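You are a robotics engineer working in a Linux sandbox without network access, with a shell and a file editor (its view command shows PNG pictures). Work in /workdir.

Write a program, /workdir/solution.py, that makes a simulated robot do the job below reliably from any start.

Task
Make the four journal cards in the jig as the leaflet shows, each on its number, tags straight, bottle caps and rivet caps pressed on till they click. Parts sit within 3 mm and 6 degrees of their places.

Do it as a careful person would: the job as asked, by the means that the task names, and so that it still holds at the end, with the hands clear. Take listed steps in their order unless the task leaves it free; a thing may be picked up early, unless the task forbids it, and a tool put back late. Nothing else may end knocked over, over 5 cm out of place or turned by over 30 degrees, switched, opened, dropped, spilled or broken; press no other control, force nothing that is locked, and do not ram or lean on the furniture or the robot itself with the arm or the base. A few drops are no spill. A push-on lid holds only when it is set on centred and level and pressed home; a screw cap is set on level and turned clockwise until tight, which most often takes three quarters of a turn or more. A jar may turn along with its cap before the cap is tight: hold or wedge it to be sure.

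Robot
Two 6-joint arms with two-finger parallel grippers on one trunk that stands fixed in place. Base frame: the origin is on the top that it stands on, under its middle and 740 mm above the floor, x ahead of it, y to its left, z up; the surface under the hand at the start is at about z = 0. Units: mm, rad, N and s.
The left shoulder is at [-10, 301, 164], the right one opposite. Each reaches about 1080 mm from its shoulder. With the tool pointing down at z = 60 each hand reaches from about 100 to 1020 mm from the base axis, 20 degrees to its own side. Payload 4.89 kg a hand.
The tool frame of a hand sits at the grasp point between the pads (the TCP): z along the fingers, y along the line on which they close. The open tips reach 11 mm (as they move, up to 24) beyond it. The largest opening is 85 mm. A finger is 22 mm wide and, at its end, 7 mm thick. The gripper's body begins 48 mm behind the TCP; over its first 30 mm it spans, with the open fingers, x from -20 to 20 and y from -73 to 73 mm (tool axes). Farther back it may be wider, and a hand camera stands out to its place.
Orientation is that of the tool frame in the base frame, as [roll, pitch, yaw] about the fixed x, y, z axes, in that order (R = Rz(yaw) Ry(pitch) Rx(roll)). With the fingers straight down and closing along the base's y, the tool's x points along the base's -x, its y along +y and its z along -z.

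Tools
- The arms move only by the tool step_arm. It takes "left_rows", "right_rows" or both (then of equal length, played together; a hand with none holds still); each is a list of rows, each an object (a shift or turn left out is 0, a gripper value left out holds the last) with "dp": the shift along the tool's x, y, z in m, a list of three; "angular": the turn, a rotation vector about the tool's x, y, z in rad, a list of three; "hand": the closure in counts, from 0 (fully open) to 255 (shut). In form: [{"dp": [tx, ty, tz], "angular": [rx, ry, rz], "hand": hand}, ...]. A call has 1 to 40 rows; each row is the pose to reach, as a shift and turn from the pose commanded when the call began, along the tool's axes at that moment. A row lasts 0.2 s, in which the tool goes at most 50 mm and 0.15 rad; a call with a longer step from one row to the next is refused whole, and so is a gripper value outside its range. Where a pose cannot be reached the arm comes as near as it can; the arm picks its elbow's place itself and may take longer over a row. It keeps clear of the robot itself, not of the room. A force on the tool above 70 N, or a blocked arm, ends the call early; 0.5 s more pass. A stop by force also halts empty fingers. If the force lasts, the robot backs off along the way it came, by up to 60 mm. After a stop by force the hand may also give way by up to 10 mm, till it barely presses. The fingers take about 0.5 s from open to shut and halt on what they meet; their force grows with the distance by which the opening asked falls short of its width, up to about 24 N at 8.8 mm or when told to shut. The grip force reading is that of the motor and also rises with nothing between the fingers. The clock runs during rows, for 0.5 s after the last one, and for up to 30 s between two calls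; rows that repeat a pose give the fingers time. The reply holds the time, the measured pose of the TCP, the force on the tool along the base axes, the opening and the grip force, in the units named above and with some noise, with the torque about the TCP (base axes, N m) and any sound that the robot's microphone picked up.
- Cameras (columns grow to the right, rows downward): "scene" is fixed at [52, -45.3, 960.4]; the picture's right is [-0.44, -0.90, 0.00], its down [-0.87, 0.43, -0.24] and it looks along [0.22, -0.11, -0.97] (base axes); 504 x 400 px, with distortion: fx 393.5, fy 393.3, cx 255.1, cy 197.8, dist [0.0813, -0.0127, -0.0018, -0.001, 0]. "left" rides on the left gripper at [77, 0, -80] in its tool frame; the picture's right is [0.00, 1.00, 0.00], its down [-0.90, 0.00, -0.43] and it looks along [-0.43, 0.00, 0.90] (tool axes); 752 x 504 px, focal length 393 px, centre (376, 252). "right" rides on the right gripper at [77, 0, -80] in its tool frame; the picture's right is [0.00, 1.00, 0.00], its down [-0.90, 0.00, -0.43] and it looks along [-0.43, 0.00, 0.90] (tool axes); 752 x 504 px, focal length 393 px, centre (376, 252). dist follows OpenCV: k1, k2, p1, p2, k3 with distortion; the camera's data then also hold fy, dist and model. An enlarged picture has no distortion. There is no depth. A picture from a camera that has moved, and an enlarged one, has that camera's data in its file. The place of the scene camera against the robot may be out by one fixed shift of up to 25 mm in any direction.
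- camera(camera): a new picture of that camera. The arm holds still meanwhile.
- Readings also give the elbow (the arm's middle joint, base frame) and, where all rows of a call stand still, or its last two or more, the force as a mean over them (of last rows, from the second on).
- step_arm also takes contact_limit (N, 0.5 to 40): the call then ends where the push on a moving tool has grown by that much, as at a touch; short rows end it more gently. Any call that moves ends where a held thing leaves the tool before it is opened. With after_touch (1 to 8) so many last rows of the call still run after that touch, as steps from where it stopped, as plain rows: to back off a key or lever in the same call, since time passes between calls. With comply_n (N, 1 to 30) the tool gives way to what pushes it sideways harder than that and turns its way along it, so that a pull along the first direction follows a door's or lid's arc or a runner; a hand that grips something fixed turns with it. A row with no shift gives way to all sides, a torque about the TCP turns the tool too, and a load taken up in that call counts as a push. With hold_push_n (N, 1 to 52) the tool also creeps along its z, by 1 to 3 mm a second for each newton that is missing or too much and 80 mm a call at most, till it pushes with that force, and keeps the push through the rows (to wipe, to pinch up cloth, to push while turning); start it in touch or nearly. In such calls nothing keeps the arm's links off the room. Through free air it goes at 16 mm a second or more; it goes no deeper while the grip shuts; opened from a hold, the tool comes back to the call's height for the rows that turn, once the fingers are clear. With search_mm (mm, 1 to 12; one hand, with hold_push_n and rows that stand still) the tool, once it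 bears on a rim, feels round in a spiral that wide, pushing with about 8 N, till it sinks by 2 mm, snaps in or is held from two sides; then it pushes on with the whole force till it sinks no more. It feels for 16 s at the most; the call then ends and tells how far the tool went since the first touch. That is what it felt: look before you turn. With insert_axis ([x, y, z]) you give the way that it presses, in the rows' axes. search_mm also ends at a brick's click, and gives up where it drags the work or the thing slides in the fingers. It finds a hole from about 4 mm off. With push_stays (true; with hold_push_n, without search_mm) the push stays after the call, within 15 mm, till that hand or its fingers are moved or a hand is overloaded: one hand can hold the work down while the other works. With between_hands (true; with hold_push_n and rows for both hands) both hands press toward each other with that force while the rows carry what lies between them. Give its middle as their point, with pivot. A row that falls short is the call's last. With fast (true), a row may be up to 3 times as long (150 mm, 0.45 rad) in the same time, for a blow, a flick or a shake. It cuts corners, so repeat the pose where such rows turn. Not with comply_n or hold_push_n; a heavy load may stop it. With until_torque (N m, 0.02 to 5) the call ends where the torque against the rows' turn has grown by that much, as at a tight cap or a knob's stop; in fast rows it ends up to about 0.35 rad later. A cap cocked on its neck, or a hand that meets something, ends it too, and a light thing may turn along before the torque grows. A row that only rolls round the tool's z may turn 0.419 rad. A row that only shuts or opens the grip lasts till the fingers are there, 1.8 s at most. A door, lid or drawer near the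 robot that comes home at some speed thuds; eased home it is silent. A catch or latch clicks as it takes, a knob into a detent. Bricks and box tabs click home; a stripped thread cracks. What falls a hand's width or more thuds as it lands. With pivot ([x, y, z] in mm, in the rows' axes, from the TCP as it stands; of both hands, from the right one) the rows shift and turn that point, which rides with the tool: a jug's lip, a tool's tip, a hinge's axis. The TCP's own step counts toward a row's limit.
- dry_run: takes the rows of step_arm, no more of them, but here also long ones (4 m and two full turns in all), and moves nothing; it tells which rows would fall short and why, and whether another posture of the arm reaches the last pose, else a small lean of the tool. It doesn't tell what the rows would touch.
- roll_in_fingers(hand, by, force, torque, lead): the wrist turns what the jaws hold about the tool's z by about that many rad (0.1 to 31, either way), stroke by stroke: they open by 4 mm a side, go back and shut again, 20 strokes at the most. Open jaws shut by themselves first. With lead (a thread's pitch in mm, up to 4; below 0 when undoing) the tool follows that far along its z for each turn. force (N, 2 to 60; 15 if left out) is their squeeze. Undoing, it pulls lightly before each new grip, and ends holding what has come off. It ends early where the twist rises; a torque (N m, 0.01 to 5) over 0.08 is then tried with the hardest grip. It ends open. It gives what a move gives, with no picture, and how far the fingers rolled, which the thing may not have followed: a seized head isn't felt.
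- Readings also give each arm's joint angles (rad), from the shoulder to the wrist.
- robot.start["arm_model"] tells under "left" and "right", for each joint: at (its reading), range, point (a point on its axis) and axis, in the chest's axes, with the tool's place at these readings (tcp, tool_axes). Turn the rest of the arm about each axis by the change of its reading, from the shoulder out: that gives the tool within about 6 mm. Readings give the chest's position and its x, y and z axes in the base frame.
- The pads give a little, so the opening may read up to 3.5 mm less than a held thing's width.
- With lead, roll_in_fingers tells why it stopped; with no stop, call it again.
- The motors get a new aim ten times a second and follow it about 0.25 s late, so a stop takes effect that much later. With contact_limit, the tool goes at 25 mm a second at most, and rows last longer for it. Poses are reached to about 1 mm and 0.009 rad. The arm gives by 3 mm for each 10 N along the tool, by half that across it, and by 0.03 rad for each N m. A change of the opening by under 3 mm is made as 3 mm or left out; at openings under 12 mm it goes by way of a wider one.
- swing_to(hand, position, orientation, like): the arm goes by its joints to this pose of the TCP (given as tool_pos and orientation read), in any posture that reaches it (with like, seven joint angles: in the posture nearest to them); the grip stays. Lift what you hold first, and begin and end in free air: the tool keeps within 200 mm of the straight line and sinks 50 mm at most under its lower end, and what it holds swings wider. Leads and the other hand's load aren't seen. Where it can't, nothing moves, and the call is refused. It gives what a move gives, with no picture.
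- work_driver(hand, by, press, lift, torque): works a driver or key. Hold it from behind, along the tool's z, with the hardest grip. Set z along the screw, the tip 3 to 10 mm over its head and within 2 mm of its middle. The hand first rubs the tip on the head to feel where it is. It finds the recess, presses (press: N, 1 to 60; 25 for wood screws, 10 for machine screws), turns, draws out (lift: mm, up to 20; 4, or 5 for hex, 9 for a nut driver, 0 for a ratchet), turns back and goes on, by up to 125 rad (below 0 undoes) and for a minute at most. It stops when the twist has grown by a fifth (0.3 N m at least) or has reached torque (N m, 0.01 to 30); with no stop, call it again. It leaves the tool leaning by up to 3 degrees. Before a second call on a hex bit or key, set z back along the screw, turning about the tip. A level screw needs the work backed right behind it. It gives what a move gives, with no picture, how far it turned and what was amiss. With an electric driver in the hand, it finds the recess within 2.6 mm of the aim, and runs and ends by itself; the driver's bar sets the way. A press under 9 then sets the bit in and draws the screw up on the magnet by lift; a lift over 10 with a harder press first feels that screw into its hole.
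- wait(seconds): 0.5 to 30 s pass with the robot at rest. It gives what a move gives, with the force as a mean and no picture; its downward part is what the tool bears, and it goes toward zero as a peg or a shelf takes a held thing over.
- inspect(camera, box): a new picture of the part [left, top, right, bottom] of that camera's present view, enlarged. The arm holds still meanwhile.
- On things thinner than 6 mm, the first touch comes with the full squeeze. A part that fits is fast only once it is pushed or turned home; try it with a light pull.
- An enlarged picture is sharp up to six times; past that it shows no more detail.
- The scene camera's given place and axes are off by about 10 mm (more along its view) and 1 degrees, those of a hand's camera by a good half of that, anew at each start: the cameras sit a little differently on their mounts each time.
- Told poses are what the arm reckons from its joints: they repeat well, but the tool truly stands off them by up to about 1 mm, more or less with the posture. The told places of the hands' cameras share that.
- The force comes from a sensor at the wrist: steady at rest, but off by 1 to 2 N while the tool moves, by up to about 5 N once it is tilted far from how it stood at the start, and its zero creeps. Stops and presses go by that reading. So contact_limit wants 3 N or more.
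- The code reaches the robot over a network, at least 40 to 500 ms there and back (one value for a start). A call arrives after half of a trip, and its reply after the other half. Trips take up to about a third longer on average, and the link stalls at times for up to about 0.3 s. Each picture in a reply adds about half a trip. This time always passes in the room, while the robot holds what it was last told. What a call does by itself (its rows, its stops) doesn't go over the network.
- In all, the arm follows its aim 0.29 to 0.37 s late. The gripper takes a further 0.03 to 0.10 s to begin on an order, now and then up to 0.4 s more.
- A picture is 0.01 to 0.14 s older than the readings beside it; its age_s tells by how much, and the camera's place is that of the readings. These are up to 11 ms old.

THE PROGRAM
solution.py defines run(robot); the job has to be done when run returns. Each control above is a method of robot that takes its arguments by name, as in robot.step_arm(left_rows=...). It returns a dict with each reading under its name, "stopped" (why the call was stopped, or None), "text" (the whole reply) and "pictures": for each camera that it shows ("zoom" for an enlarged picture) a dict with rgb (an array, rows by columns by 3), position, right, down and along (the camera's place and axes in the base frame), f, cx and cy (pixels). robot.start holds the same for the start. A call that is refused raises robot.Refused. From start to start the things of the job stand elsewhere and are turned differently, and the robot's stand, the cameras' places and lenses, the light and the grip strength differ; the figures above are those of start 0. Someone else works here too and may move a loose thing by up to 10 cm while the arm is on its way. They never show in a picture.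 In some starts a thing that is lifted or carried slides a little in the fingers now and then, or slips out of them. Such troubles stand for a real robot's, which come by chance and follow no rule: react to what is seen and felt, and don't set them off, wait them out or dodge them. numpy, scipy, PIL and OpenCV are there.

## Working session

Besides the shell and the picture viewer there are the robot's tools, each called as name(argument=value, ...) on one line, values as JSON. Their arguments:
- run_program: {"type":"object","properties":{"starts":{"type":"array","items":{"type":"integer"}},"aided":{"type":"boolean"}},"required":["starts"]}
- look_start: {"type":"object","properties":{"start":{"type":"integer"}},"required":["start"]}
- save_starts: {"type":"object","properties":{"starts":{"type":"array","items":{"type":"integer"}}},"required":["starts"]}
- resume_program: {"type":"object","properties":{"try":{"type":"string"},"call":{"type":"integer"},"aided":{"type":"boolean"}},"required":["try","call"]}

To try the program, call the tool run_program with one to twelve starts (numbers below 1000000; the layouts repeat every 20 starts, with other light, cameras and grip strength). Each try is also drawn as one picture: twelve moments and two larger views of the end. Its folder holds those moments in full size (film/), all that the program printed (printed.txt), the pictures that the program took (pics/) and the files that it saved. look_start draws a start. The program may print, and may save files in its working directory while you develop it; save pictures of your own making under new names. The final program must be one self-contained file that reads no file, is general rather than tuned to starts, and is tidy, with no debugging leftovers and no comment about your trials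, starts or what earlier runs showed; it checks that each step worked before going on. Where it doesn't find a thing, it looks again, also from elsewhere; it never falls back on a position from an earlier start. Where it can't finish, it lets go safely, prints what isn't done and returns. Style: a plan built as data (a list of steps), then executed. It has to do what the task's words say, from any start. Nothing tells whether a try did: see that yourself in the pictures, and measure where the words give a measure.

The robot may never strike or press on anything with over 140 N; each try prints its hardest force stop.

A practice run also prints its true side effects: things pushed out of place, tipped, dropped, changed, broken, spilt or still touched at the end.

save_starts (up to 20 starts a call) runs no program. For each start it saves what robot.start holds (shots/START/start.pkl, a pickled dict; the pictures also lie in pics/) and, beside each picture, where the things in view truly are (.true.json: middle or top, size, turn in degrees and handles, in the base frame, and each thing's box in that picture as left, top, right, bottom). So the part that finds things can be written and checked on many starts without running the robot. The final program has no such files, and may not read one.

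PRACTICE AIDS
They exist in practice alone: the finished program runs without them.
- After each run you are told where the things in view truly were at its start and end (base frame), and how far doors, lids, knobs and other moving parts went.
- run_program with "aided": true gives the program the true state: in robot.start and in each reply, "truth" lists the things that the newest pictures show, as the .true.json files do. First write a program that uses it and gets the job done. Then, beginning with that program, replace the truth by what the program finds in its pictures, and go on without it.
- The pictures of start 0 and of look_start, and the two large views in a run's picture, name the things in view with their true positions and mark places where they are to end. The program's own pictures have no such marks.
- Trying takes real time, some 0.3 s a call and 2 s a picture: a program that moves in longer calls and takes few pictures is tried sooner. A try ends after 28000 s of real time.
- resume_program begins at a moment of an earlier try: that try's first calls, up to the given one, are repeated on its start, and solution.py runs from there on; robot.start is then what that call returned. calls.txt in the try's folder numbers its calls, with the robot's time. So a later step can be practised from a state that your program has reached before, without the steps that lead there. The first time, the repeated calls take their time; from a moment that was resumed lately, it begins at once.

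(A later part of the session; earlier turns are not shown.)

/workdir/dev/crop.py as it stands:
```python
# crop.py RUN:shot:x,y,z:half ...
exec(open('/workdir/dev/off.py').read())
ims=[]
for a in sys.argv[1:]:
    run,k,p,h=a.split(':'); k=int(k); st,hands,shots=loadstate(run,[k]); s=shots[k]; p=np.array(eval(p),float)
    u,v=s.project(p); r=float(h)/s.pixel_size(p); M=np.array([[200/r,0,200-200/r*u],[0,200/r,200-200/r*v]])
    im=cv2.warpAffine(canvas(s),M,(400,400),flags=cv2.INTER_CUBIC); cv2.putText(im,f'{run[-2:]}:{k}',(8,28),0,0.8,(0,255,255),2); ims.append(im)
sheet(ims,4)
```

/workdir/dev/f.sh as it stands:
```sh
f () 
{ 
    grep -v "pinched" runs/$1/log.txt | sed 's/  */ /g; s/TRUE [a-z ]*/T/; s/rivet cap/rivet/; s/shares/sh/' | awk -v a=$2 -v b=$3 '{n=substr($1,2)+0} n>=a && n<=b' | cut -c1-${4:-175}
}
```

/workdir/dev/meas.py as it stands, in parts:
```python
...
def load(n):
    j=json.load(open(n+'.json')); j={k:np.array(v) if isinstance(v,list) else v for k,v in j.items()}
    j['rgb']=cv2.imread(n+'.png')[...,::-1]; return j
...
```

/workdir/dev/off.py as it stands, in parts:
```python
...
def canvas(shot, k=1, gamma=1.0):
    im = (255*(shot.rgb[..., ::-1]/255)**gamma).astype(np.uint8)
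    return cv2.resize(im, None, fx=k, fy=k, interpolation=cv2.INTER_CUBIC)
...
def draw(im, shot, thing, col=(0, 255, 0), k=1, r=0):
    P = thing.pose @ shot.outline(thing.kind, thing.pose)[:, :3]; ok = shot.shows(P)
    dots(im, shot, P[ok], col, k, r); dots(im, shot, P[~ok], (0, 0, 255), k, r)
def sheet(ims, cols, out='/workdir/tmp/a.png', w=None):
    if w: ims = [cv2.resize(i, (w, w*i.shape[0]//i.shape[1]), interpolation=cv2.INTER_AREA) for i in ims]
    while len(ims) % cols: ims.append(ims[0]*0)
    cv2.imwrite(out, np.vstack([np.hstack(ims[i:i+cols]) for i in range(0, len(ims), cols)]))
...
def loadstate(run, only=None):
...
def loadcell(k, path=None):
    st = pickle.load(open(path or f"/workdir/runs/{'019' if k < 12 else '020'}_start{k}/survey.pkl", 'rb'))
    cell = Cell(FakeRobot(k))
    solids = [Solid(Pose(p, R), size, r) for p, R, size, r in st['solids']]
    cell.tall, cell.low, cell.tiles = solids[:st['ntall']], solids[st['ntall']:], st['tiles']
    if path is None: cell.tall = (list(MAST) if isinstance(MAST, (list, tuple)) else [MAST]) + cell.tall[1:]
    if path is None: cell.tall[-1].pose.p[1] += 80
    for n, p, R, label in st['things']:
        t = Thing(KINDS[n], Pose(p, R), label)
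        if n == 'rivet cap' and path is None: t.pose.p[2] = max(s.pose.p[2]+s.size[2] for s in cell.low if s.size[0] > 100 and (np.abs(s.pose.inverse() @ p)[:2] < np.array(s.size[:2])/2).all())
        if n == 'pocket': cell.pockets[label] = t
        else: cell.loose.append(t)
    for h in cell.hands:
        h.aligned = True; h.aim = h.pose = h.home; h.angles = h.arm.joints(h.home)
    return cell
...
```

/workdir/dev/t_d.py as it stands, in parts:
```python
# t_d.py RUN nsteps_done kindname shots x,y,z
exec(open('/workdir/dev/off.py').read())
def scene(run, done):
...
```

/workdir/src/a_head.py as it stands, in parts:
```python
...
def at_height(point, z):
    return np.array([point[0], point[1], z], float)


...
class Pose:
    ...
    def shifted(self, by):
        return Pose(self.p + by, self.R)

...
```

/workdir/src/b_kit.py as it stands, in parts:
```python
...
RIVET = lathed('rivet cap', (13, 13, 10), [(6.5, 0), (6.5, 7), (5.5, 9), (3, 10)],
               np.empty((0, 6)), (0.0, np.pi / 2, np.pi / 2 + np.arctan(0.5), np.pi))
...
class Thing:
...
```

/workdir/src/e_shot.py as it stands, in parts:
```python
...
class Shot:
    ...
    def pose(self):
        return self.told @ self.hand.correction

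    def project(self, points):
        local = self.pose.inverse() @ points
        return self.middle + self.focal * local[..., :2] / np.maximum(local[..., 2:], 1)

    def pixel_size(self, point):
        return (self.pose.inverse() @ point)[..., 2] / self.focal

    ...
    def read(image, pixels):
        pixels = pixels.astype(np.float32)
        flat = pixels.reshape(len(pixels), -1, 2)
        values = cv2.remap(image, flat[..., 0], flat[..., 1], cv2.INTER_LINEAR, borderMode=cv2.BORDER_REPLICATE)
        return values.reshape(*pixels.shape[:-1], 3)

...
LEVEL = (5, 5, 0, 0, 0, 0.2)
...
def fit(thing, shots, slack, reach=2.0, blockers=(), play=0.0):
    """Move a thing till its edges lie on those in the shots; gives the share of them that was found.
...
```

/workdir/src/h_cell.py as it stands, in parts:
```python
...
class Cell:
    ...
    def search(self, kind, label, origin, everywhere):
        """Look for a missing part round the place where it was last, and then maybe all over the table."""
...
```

```bash
cd /workdir && . dev/f.sh; f 035_start1 468 601 200 | uniq | head -70
```

```text
[468 861s] seated True [ 0.27 0.87 -0. ] yaw 0.7 tilt 0.0 share 0.96 shot 134 T[275.0, -238.0, 25.0] yaw -89.0 tilt 0
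[468 861s] == rivet on card 8 
[468 861s] == FAILED rivet on card 8 the card under it is missing
[468 861s] == rivet on card 5 
[472 868s] locate True rivet [ 458.37 -127.35 -0. ] yaw 0.4 tilt 0.0 was [ 458.61 -127.2 4. ] sh [0.96, 0.96, 0.64] 52 shots [135, 136] T[528.0, -420.0, 5.0] yaw 73.0 tilt 0
[472 868s] choose right cost -0.8 lean 0 cam down yaw 0 depth -0.0 at 0 open 21 grounded direct [ 458.37 -127.35 -0. ] cpu 0.2
[476 873s] locate True rivet [ 458.41 -127.34 -0. ] yaw 0.4 tilt 0.0 was [ 458.37 -127.35 -0. ] sh [0.97, 0.97, 0.75] 52 shots [137, 138] T[528.0, -420.0, 5.0] yaw 73.0 tilt 0
[482 884s] feel 4 True settled [-0.51 -0.26 0.31] 5 end [-0.21 0.04 3.81] z 24.1 F [-0.5 0.7 0.3]
[489 895s] base card 5 [ 381.6 -215.19 20. ] yaw -89.9 tilt 0.0 moved [-0.47 -1.19 0. ] share 0.71 shots [139, 140]
[489 895s] gauge d_tool [ 0.01 -0.26 0. ] rot [-0. 0. 0.47] sh [0.46] shot 140 carried [ 366.34 -224.8 57. ] yaw -90.4 tilt 0.3 T[528.0, -420.0, 5.0] yaw 73.0 tilt 0
[492 900s] feel 4.5 True settled [ 0.22 -0.08 -0.6 ] 2 end [ 0.22 -0.18 3.7 ] z 56.5 F [-0.3 1.2 1.1]
[494 901s] gauge d_tool [-0.05 0.47 -0.01] rot [ 0. -0. -0.11] sh [0.57] shot 141 carried [ 366.72 -226.14 57.5 ] yaw -89.7 tilt 0.6 T[528.0, -420.0, 5.0] yaw 73.0 tilt 0
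[496 905s] feel 4.5 True settled [ 0.1 0.07 -0.3 ] 1 end [-0. -0.03 3.5 ] z 56.3 F [-0.1 1.3 1.5]
[498 907s] gauge d_tool [ 0.11 -0.48 0.01] rot [-0. 0. 0.18] sh [0.55] shot 142 carried [ 367.4 -226.15 58. ] yaw -89.9 tilt 0.6 T[528.0, -420.0, 5.0] yaw 73.0 tilt 0
[500 910s] feel 4.5 True settled [-0.22 0.16 -0.2 ] 1 end [-0.22 0.16 3.4 ] z 56.2 F [-1.3 0.6 1.1]
[502 912s] gauge d_tool [-0.59 0.36 -0.01] rot [ 0. -0. -0.16] sh [0.69] shot 143 carried [ 367.36 -225.54 57.5 ] yaw -89.7 tilt 0.9 T[528.0, -420.0, 5.0] yaw 73.0 tilt 0
[505 916s] feel 4.5 True settled [ 0.34 0.17 -0.1 ] 2 end [0.54 0.17 3.6 ] z 56.4 F [-0.8 2.4 1.4]
[507 918s] gauge d_tool [ 0.41 -0.26 0.01] rot [ 0. -0. -0.04] sh [0.53] shot 144 carried [ 366.42 -226.95 57.8 ] yaw -89.7 tilt 0.9 T[528.0, -420.0, 5.0] yaw 73.0 tilt 0
[510 923s] feel 4.5 True settled [-0.1 0.26 -0.1 ] 2 end [0.1 0.36 3.7 ] z 56.5 F [-0.6 1.1 1.4]
[512 925s] gauge d_tool [ 0.04 0.19 -0. ] rot [ 0. -0. -0.11] sh [0.54] shot 145 carried [ 366.13 -224.99 57.4 ] yaw -89.6 tilt 0.9 T[528.0, -420.0, 5.0] yaw 73.0 tilt 0
[514 928s] feel 4.5 True settled [0.11 0.22 0.6 ] 1 end [-0.09 0.62 3.5 ] z 56.3 F [-1.1 1.9 1.2]
[516 930s] !! TROUBLE Trouble the rivet does not go down into its place | gap 12.2 at [ 365.9 -227.1 81.9]
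[516 930s] landing [ 470. -226.21 0.05] yaw -130.0 tilt 0.0
[519 942s] feel 4.5 True settled [ 0.06 -0.16 0.35] 1 end [ 0.36 0.04 10.45] z 28.8 F [-0.6 1.5 0.9]
[521 946s] == card 5 review
[525 951s] locate True card 5 [ 378.95 -215.25 22.14] yaw -88.0 tilt 4.6 was [ 381.6 -215.19 20. ] sh [0.96, 0.96, 0.95] 51 shots [147, 148] T[380.0, -215.0, 27.0] yaw -88.0 tilt 5
[525 951s] seated False [ 0.34 -2.12 2.14] yaw 2.0 tilt 4.6 share 0.83 shot 148 T[380.0, -215.0, 27.0] yaw -88.0 tilt 5
[525 951s] !! TROUBLE Trouble the card 5 did not settle in its place | gap 85.0 at [ 353.3 -230.6 166.8]
[525 951s] seated False [ 0.34 -2.12 2.14] yaw 2.0 tilt 4.6 share 0.83 shot 148 T[380.0, -215.0, 27.0] yaw -88.0 tilt 5
[525 951s] choose right cost -0.2 lean 5 cam up yaw 92 depth -3.6 at 0 open 68 direct [ 378.95 -215.25 22.14] cpu 0.1
[529 963s] locate True card 5 [ 379.12 -214.96 22.07] yaw -88.1 tilt 5.0 was [ 378.95 -215.25 22.14] sh [0.98, 0.98, 0.98] 51 shots [149, 150] T[380.0, -215.0, 27.0] yaw -88.0 tilt 5
[529 963s] seated False [ 0.04 -1.95 2.07] yaw 2.0 tilt 5.0 share 0.88 shot 150 T[380.0, -215.0, 27.0] yaw -88.0 tilt 5
[531 972s] feel 4 False settled [-0.26 0.03 0.23] 1 end [ 0.66 0.06 -0.19] z 38.0 F [-0.5 1.4 -0.4]
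[537 978s] base pocket 5 [ 381.28 -214.44 12. ] yaw -90.0 tilt 0.0 moved [ 0.21 0.48 -0. ] share 0.0 shots [151, 152]
[537 978s] !! TROUBLE Trouble the pocket 5 cannot be made out | gap 56.2 at [ 381.5 -215. 81.5]
[537 978s] landing [264.18 24.67 17. ] yaw -84.9 tilt 0.0
[541 990s] feel 4.5 True settled [-0.34 0.23 -0.05] 2 end [-0.34 0.13 6.35] z 33.6 F [-0.5 1. 1.3]
[547 1000s] locate True card 5 [264.58 24.56 17. ] yaw -84.9 tilt 0.0 was [263.92 24.89 17.35] sh [0.99, 0.98, 0.98] 3 shots [153, 154] T[264.0, 25.0, 23.0] yaw -85.0 tilt 0
[547 1000s] choose right cost -0.7 lean 0 cam up yaw -85 depth -3.5 at 0 open 68 direct [264.58 24.56 17. ] cpu 0.0
[551 1006s] locate True card 5 [264.52 24.29 17. ] yaw -85.0 tilt 0.0 was [264.58 24.56 17. ] sh [0.88, 0.88, 0.88] 3 shots [155, 156] T[264.0, 25.0, 23.0] yaw -85.0 tilt 0
[557 1015s] feel 4 False settled [-0.72 0.11 0.12] 5 end [ 0.18 0.21 -0.38] z 32.8 F [0.1 1.8 0.3]
[563 1023s] base pocket 5 [ 381.24 -214.84 12. ] yaw -90.1 tilt 0.0 moved [-0.04 -0.4 -0. ] share 0.96 shots [157, 158]
[563 1023s] gauge d_tool [-0.09 -0.04 0. ] rot [ 0.63 -0.6 0.13] sh [0.71, 0.86, 0.82] shot 158 carried [ 380.78 -214.03 65.5 ] yaw -90.1 tilt 1.1 T[381.0, -214.0, 71.0] yaw -90.0 tilt 1
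[566 1030s] feel 4.5 True settled [ 0.44 -0.05 -0.2 ] 2 end [ 0.34 -0.05 1.5 ] z 36.1 F [0.3 0.9 0.8]
[569 1033s] seated True [0.19 0.62 0. ] yaw 0.1 tilt 0.0 share 0.87 shot 159 T[381.0, -214.0, 26.0] yaw -90.0 tilt 0
[573 1040s] locate True rivet [ 470.28 -226.53 -0. ] yaw -130.1 tilt 0.0 was [ 470.5 -226.19 4.5 ] sh [0.96, 0.96, 0.6] 52 shots [160, 161] T[528.0, -420.0, 5.0] yaw 73.0 tilt 0
[573 1040s] choose right cost -1.1 lean 0 cam down yaw -170 depth -0.0 at 0 open 21 grounded direct [ 470.28 -226.53 -0. ] cpu 0.2
[577 1045s] locate True rivet [ 470.13 -226.69 -0. ] yaw -130.1 tilt 0.0 was [ 470.28 -226.53 -0. ] sh [0.95, 0.95, 0.66] 52 shots [162, 163] T[528.0, -420.0, 5.0] yaw 73.0 tilt 0
[581 1053s] feel 4 True settled [-0.33 0.19 -0.39] 3 end [0.27 0.29 3.81] z 24.1 F [0. 1.9 0.3]
[588 1062s] base card 5 [ 381.42 -214.89 20. ] yaw -90.0 tilt 0.0 moved [-0.43 0.13 0. ] share 0.81 shots [164, 165]
[588 1062s] gauge d_tool [ 0.13 -0.08 -0. ] rot [-0. -0. -0.4] sh [0.82] shot 165 carried [ 366.14 -226.02 57.4 ] yaw -89.8 tilt 0.2 T[528.0, -420.0, 5.0] yaw 73.0 tilt 0
[594 1071s] feel 4.5 False settled [-0.38 -0.34 0.6 ] 5 end [-0.48 -0.04 0.5 ] z 53.3 F [-0.7 1.2 -0.4]
[597 1074s] seated True [-0.03 -0.55 1.9 ] yaw -0.3 tilt 0.0 share 0.95 shot 166 T[528.0, -420.0, 5.0] yaw 73.0 tilt 0
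[601 1081s] heard snap
[601 1081s] feel 20 True settled [ 0.28 -0.62 0.37] 2 end [ 0.88 -0.62 12.97] z 60.0 F [-0.8 1.5 2.5]
```

```bash
cd /workdir && . dev/f.sh; grep -n "card 5 \[\|seated.*\[380\|seated.*\[381\|seated.*\[382" runs/035_start1/log.txt | cut -c1-170 | head; python dev/crop.py 035_start1:139:381,-215,23:60 035_start1:140:367,-226,45:40 035_start1:141:367,-226,45:40 035_start1:147:381,-215,23:60
```

```text
21:[134 319s]   locate True card 5 [254.21 136.24  17.  ] yaw -84.8 tilt 0.0 was [254.16 136.28  17.  ] shares [0.85, 0.84, 0.84] 7 shots [55, 56]  TRUE number five card 
27:[147 341s]   seated True [-0.23 -0.29 -0.  ] yaw 0.0 tilt 0.0 share 0.88 shot 59  TRUE number five card [381.0, -214.0, 26.0] yaw -90.0 tilt 0
75:[241 510s]   base card 5 [ 380.79 -214.51   20.  ] yaw -90.0 tilt 0.0 moved [0.01 0.18 0.  ] share 0.9 shots [83, 84]
78:[246 518s]   seated True [0.05 0.09 0.  ] yaw 0.3 tilt 0.0 share 0.96 shot 85  TRUE white daisy [381.0, -194.0, 25.0] yaw -90.0 tilt 0
104:[305 609s]   base card 5 [ 381.73 -213.65   20.  ] yaw -89.8 tilt 0.0 moved [ 0.95  0.87 -0.  ] share 0.66 shots [98, 99]
158:[419 782s]   base card 5 [ 382.08 -214.01   20.  ] yaw -89.9 tilt 0.0 moved [ 0.34 -0.36 -0.  ] share 0.88 shots [122, 123]
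188:[489 895s]   base card 5 [ 381.6  -215.19   20.  ] yaw -89.9 tilt 0.0 moved [-0.47 -1.19  0.  ] share 0.71 shots [139, 140]
205:[525 951s]   locate True card 5 [ 378.95 -215.25   22.14] yaw -88.0 tilt 4.6 was [ 381.6  -215.19   20.  ] shares [0.96, 0.96, 0.95] 51 shots [147, 148]  TRUE number 
206:[525 951s]   seated False [ 0.34 -2.12  2.14] yaw 2.0 tilt 4.6 share 0.83 shot 148  TRUE number five card [380.0, -215.0, 27.0] yaw -88.0 tilt 5
208:[525 951s]   seated False [ 0.34 -2.12  2.14] yaw 2.0 tilt 4.6 share 0.83 shot 148  TRUE number five card [380.0, -215.0, 27.0] yaw -88.0 tilt 5
```

View /workdir/tmp/a.png

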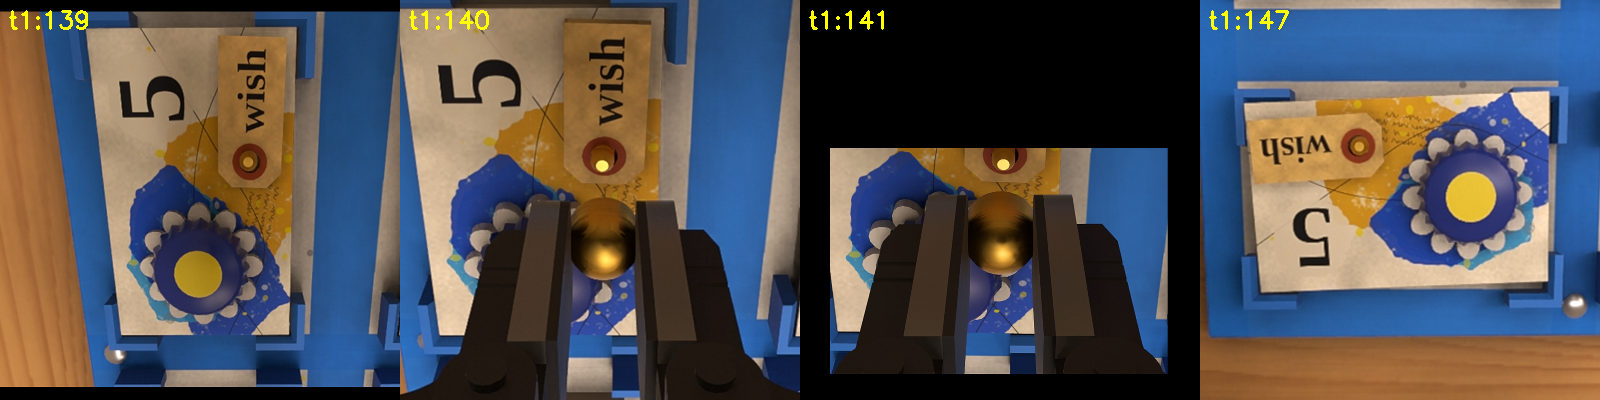

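```bash
cd /workdir && cat > dev/track.py <<'EOF'
# track.py RUN name : changes of a thing's true pose along the shots
import pickle,sys
st=pickle.load(open(f'/workdir/runs/{sys.argv[1]}/state.pkl','rb')); last=None
for k,s in enumerate(st['shots']):
    for t in s['truth'] or []:
        if sys.argv[2] in t['name'] and 'centre' in t:
            now=(t['centre'],t['yaw'],t.get('tilt'))
            if now!=last: print(k,s['n'],now)
            last=now
EOF
python dev/track.py 035_start1 "five card"; . dev/f.sh; f 035_start1 403 445 200
```

```text
0 6 ([254.0, 137.0, 23.0], -85.0, 0)
57 140 ([380.0, -152.0, 97.0], -90.0, 3)
58 142 ([380.0, -213.0, 72.0], -90.0, 2)
59 147 ([381.0, -214.0, 26.0], -90.0, 0)
100 310 ([381.0, -214.0, 25.0], -90.0, 0)
101 316 ([382.0, -215.0, 26.0], -90.0, 0)
143 502 ([382.0, -215.0, 48.0], -88.0, 7)
144 507 ([381.0, -215.0, 26.0], -90.0, 0)
145 512 ([381.0, -214.0, 26.0], -90.0, 0)
146 516 ([380.0, -215.0, 27.0], -88.0, 5)
151 535 ([381.0, -277.0, 96.0], -90.0, 1)
152 537 ([381.0, -215.0, 71.0], -90.0, 1)
153 545 ([264.0, 25.0, 23.0], -85.0, 0)
157 561 ([381.0, -152.0, 96.0], -90.0, 1)
158 563 ([381.0, -214.0, 71.0], -90.0, 1)
159 569 ([381.0, -214.0, 26.0], -90.0, 0)
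[403 760s] == tag on card 8 
[403 760s] == FAILED tag on card 8 the card under it is missing
[403 760s] == tag on card 5 
[403 760s] choose left cost -0.4 lean 0 cam down yaw 95 depth -2.6 at -6 open 28 direct [416.29 49.54 17. ] cpu 0.1
[407 764s] locate True tag [417.01 51.22 17. ] yaw -84.7 tilt 0.0 was [416.29 49.54 17. ] sh [0.97, 0.94, 0.94] 5 shots [120, 121] T[416.0, 50.0, 19.0] yaw -85.0 tilt 0
[413 773s] feel 4 False settled [-0.46 0.3 0.31] 5 end [-0.56 0.4 0.51] z 39.1 F [0. 0.5 0.2]
[419 782s] base card 5 [ 382.08 -214.01 20. ] yaw -89.9 tilt 0.0 moved [ 0.34 -0.36 -0. ] share 0.88 shots [122, 123]
[419 782s] gauge d_tool [-0.09 -0.32 -0. ] rot [ 0. 0. -0.09] sh [0.77, 0.8, 0.82] shot 123 carried [ 366.54 -236.97 59.48] yaw -89.7 tilt 0.2 T[366.0, -238.0, 61.0] yaw -90.0 tilt 3
[421 788s] feel 4.5 True settled [-0.19 0.16 0.08] 1 end [-0.39 0.36 4.08] z 47.6 F [-0.1 0.3 0.6]
[424 791s] seated True [-0.26 -0.89 -0. ] yaw -1.7 tilt 0.0 share 0.88 shot 124 T[366.0, -237.0, 25.0] yaw -92.0 tilt 0
[424 791s] == tag on card 3 
[424 791s] choose right cost 0.6 lean 0 cam up yaw -85 depth -2.6 at -6 open 28 direct [466.29 54.07 17. ] cpu 0.1
[431 805s] locate True tag [466.68 54.08 17. ] yaw -84.8 tilt 0.0 was [466.29 54.07 17. ] sh [0.92, 0.92, 0.92] 5 shots [125, 126] T[466.0, 55.0, 19.0] yaw -85.0 tilt 0
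[436 813s] feel 4 False settled [-0.24 -0.16 0.71] 4 end [-0.44 -0.26 0.41] z 39.0 F [-0.7 1.1 0.4]
[442 821s] base card 3 [ 289.3 -105.36 20. ] yaw -90.0 tilt 0.0 moved [ 0.28 -1.34 0. ] share 0.92 shots [127, 128]
[442 821s] gauge d_tool [-0.63 0.16 0. ] rot [0. 0. 0.2] sh [0.83, 0.87, 0.87] shot 128 carried [ 272.85 -126.21 59.79] yaw -90.1 tilt 0.2 T[272.0, -126.0, 62.0] yaw -90.0 tilt 1
```

```bash
cd /workdir && cat > tmp/q.py <<'EOF'
exec(open('/workdir/dev/off.py').read())
idx=[140,141,143,145,146,165]
st, hands, shots = loadstate('035_start1', idx)
ims=[]
for i in idx:
    s=shots[i]; d=st['shots'][i]
    if d['load'] is None: continue
    th=Thing(RIVET, Pose(*d['load'][1:])); u,v=s.project(th.middle); h=int(16/s.pixel_size(th.middle))
    im=canvas(s); draw(im,s,th)
    im=cv2.copyMakeBorder(im,400,400,400,400,cv2.BORDER_CONSTANT)[int(v)+400-h:int(v)+400+h,int(u)+400-h:int(u)+400+h]
    im=cv2.resize(im,(320,320),interpolation=cv2.INTER_CUBIC); cv2.putText(im,str(i),(5,20),0,.7,(0,255,255),2); ims.append(im); print(i,d['gap'])
sheet(ims,len(ims))
EOF
python tmp/q.py
```

```text
140 12.2
141 12.2
143 12.2
145 12.2
146 12.2
165 13.0
```

View /workdir/tmp/a.png

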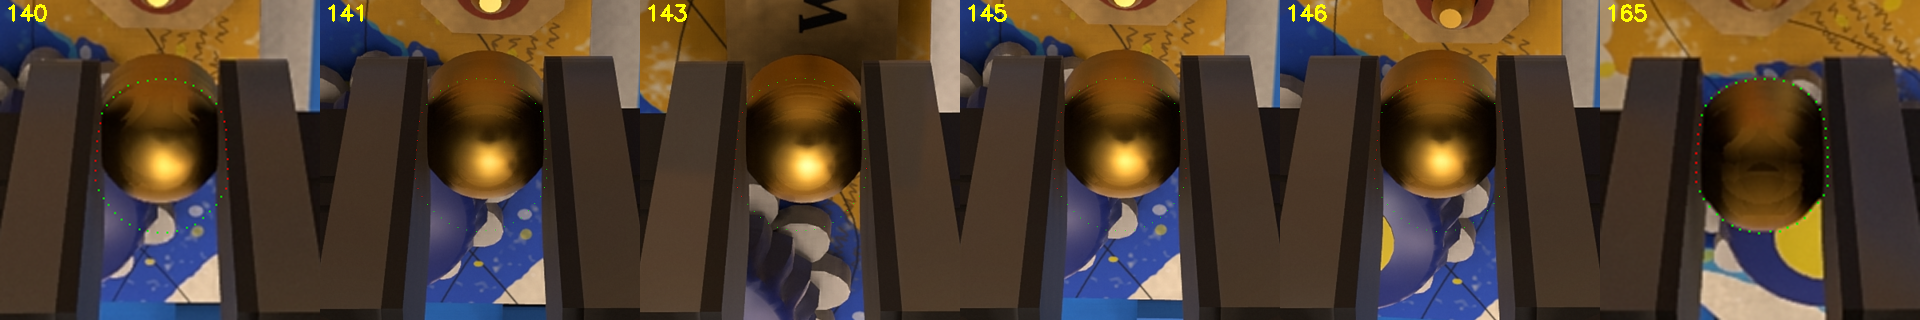

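```bash
cd /workdir && cat > tmp/q.py <<'EOF'
exec(open('/workdir/dev/off.py').read())
import re
rows=[]
for run in sorted(glob.glob('/workdir/runs/03[3-5]_*')):
    name=run.split('/')[-1]; L=open(run+'/log.txt').read().split('\n'); idx=[]; step=''; out={}
    for k,l in enumerate(L):
        if '] ==' in l and 'review' not in l: step=l
        if 'gauge' in l and 'rivet' in step and 'gauge' not in L[k-2]:
            i=int(re.search(r'shot (\d+)',l)[1]); idx.append(i); out[i]=re.sub(r'.*feel 4.5 (\w+).*end \[.*?(\S+) *\] z.*',r'\1 \2',L[k+1])[:40]
    if not idx: continue
    try: st,hands,shots=loadstate(name,idx)
    except Exception as e: print(name,e); continue
    for i in idx:
        d=st['shots'][i]
        if not d['load'] or d['load'][0]!='rivet cap': continue
        P=Pose(*d['load'][1:]); x=at_height(d['tool'][1][:,0],0); x/=np.linalg.norm(x); res=[]
        for s in (0,3,-3,6,-6):
            th=Thing(RIVET,P.shifted(s*x)); res.append((fit(th,[shots[i]],LEVEL,2.5),(th.pose.p-P.p)@x))
        b=max(res); rows.append((res[0][0],res[0][1],b[0],b[1],name,i,out[i]))
rows.sort()
print(len(rows), np.percentile([r[0] for r in rows],[5,25,50,75]))
for r in rows:
    if r[0]<.6 or abs(r[3]-r[1])>1 or abs(r[1])>1: print('%.2f %.1f | %.2f %.1f'%r[:4],*r[4:])
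EOF
time python tmp/q.py
```

```text
107 [0.69 0.83 0.9  0.95]
0.47 0.0 | 0.57 -7.5 035_start1 140 True 3.7
0.61 -1.5 | 0.61 -1.5 034_start6 151 False -0.02
0.64 -1.3 | 0.64 -1.3 035_start1 179 False 0.1
0.75 -1.2 | 0.75 -1.2 035_start6 191 False 0.9
0.76 1.5 | 0.76 1.5 035_start0 168 False -0.1
0.87 -1.0 | 0.87 -1.0 035_start11 188 False -0.7
0.89 -1.2 | 0.89 -1.2 035_start19 192 False 0.59
0.90 -1.5 | 0.90 -1.5 035_start19 220 False 0.
0.90 -1.2 | 0.90 -1.2 035_start14 138 False 0.51
0.91 -1.3 | 0.91 -1.3 034_start18 134 False -0.59
0.92 -1.2 | 0.94 -1.2 034_start16 185 False -0.
0.92 -1.4 | 0.92 -1.4 035_start1 172 False 0.11
0.92 1.4 | 0.92 1.4 035_start9 180 False -0.49
0.96 -1.2 | 0.96 -1.2 034_start19 176 False -0.2
0.96 -1.0 | 0.96 -1.0 034_start19 147 False 0.5
0.97 -1.6 | 0.97 -1.6 035_start19 137 False -0.2
0.99 -1.5 | 0.99 -1.5 034_start15 180 False 0.52
0.99 -1.9 | 0.99 -1.9 034_start18 141 False -0.12
0.99 -1.0 | 0.99 -1.0 034_start6 130 False -0.3
0.99 -1.6 | 0.99 -1.6 034_start12 170 False -0.3
0.99 -1.1 | 0.99 -1.1 034_start19 183 False 0.89
real	0m10.296s
user	0m9.791s
sys	0m0.517s
```

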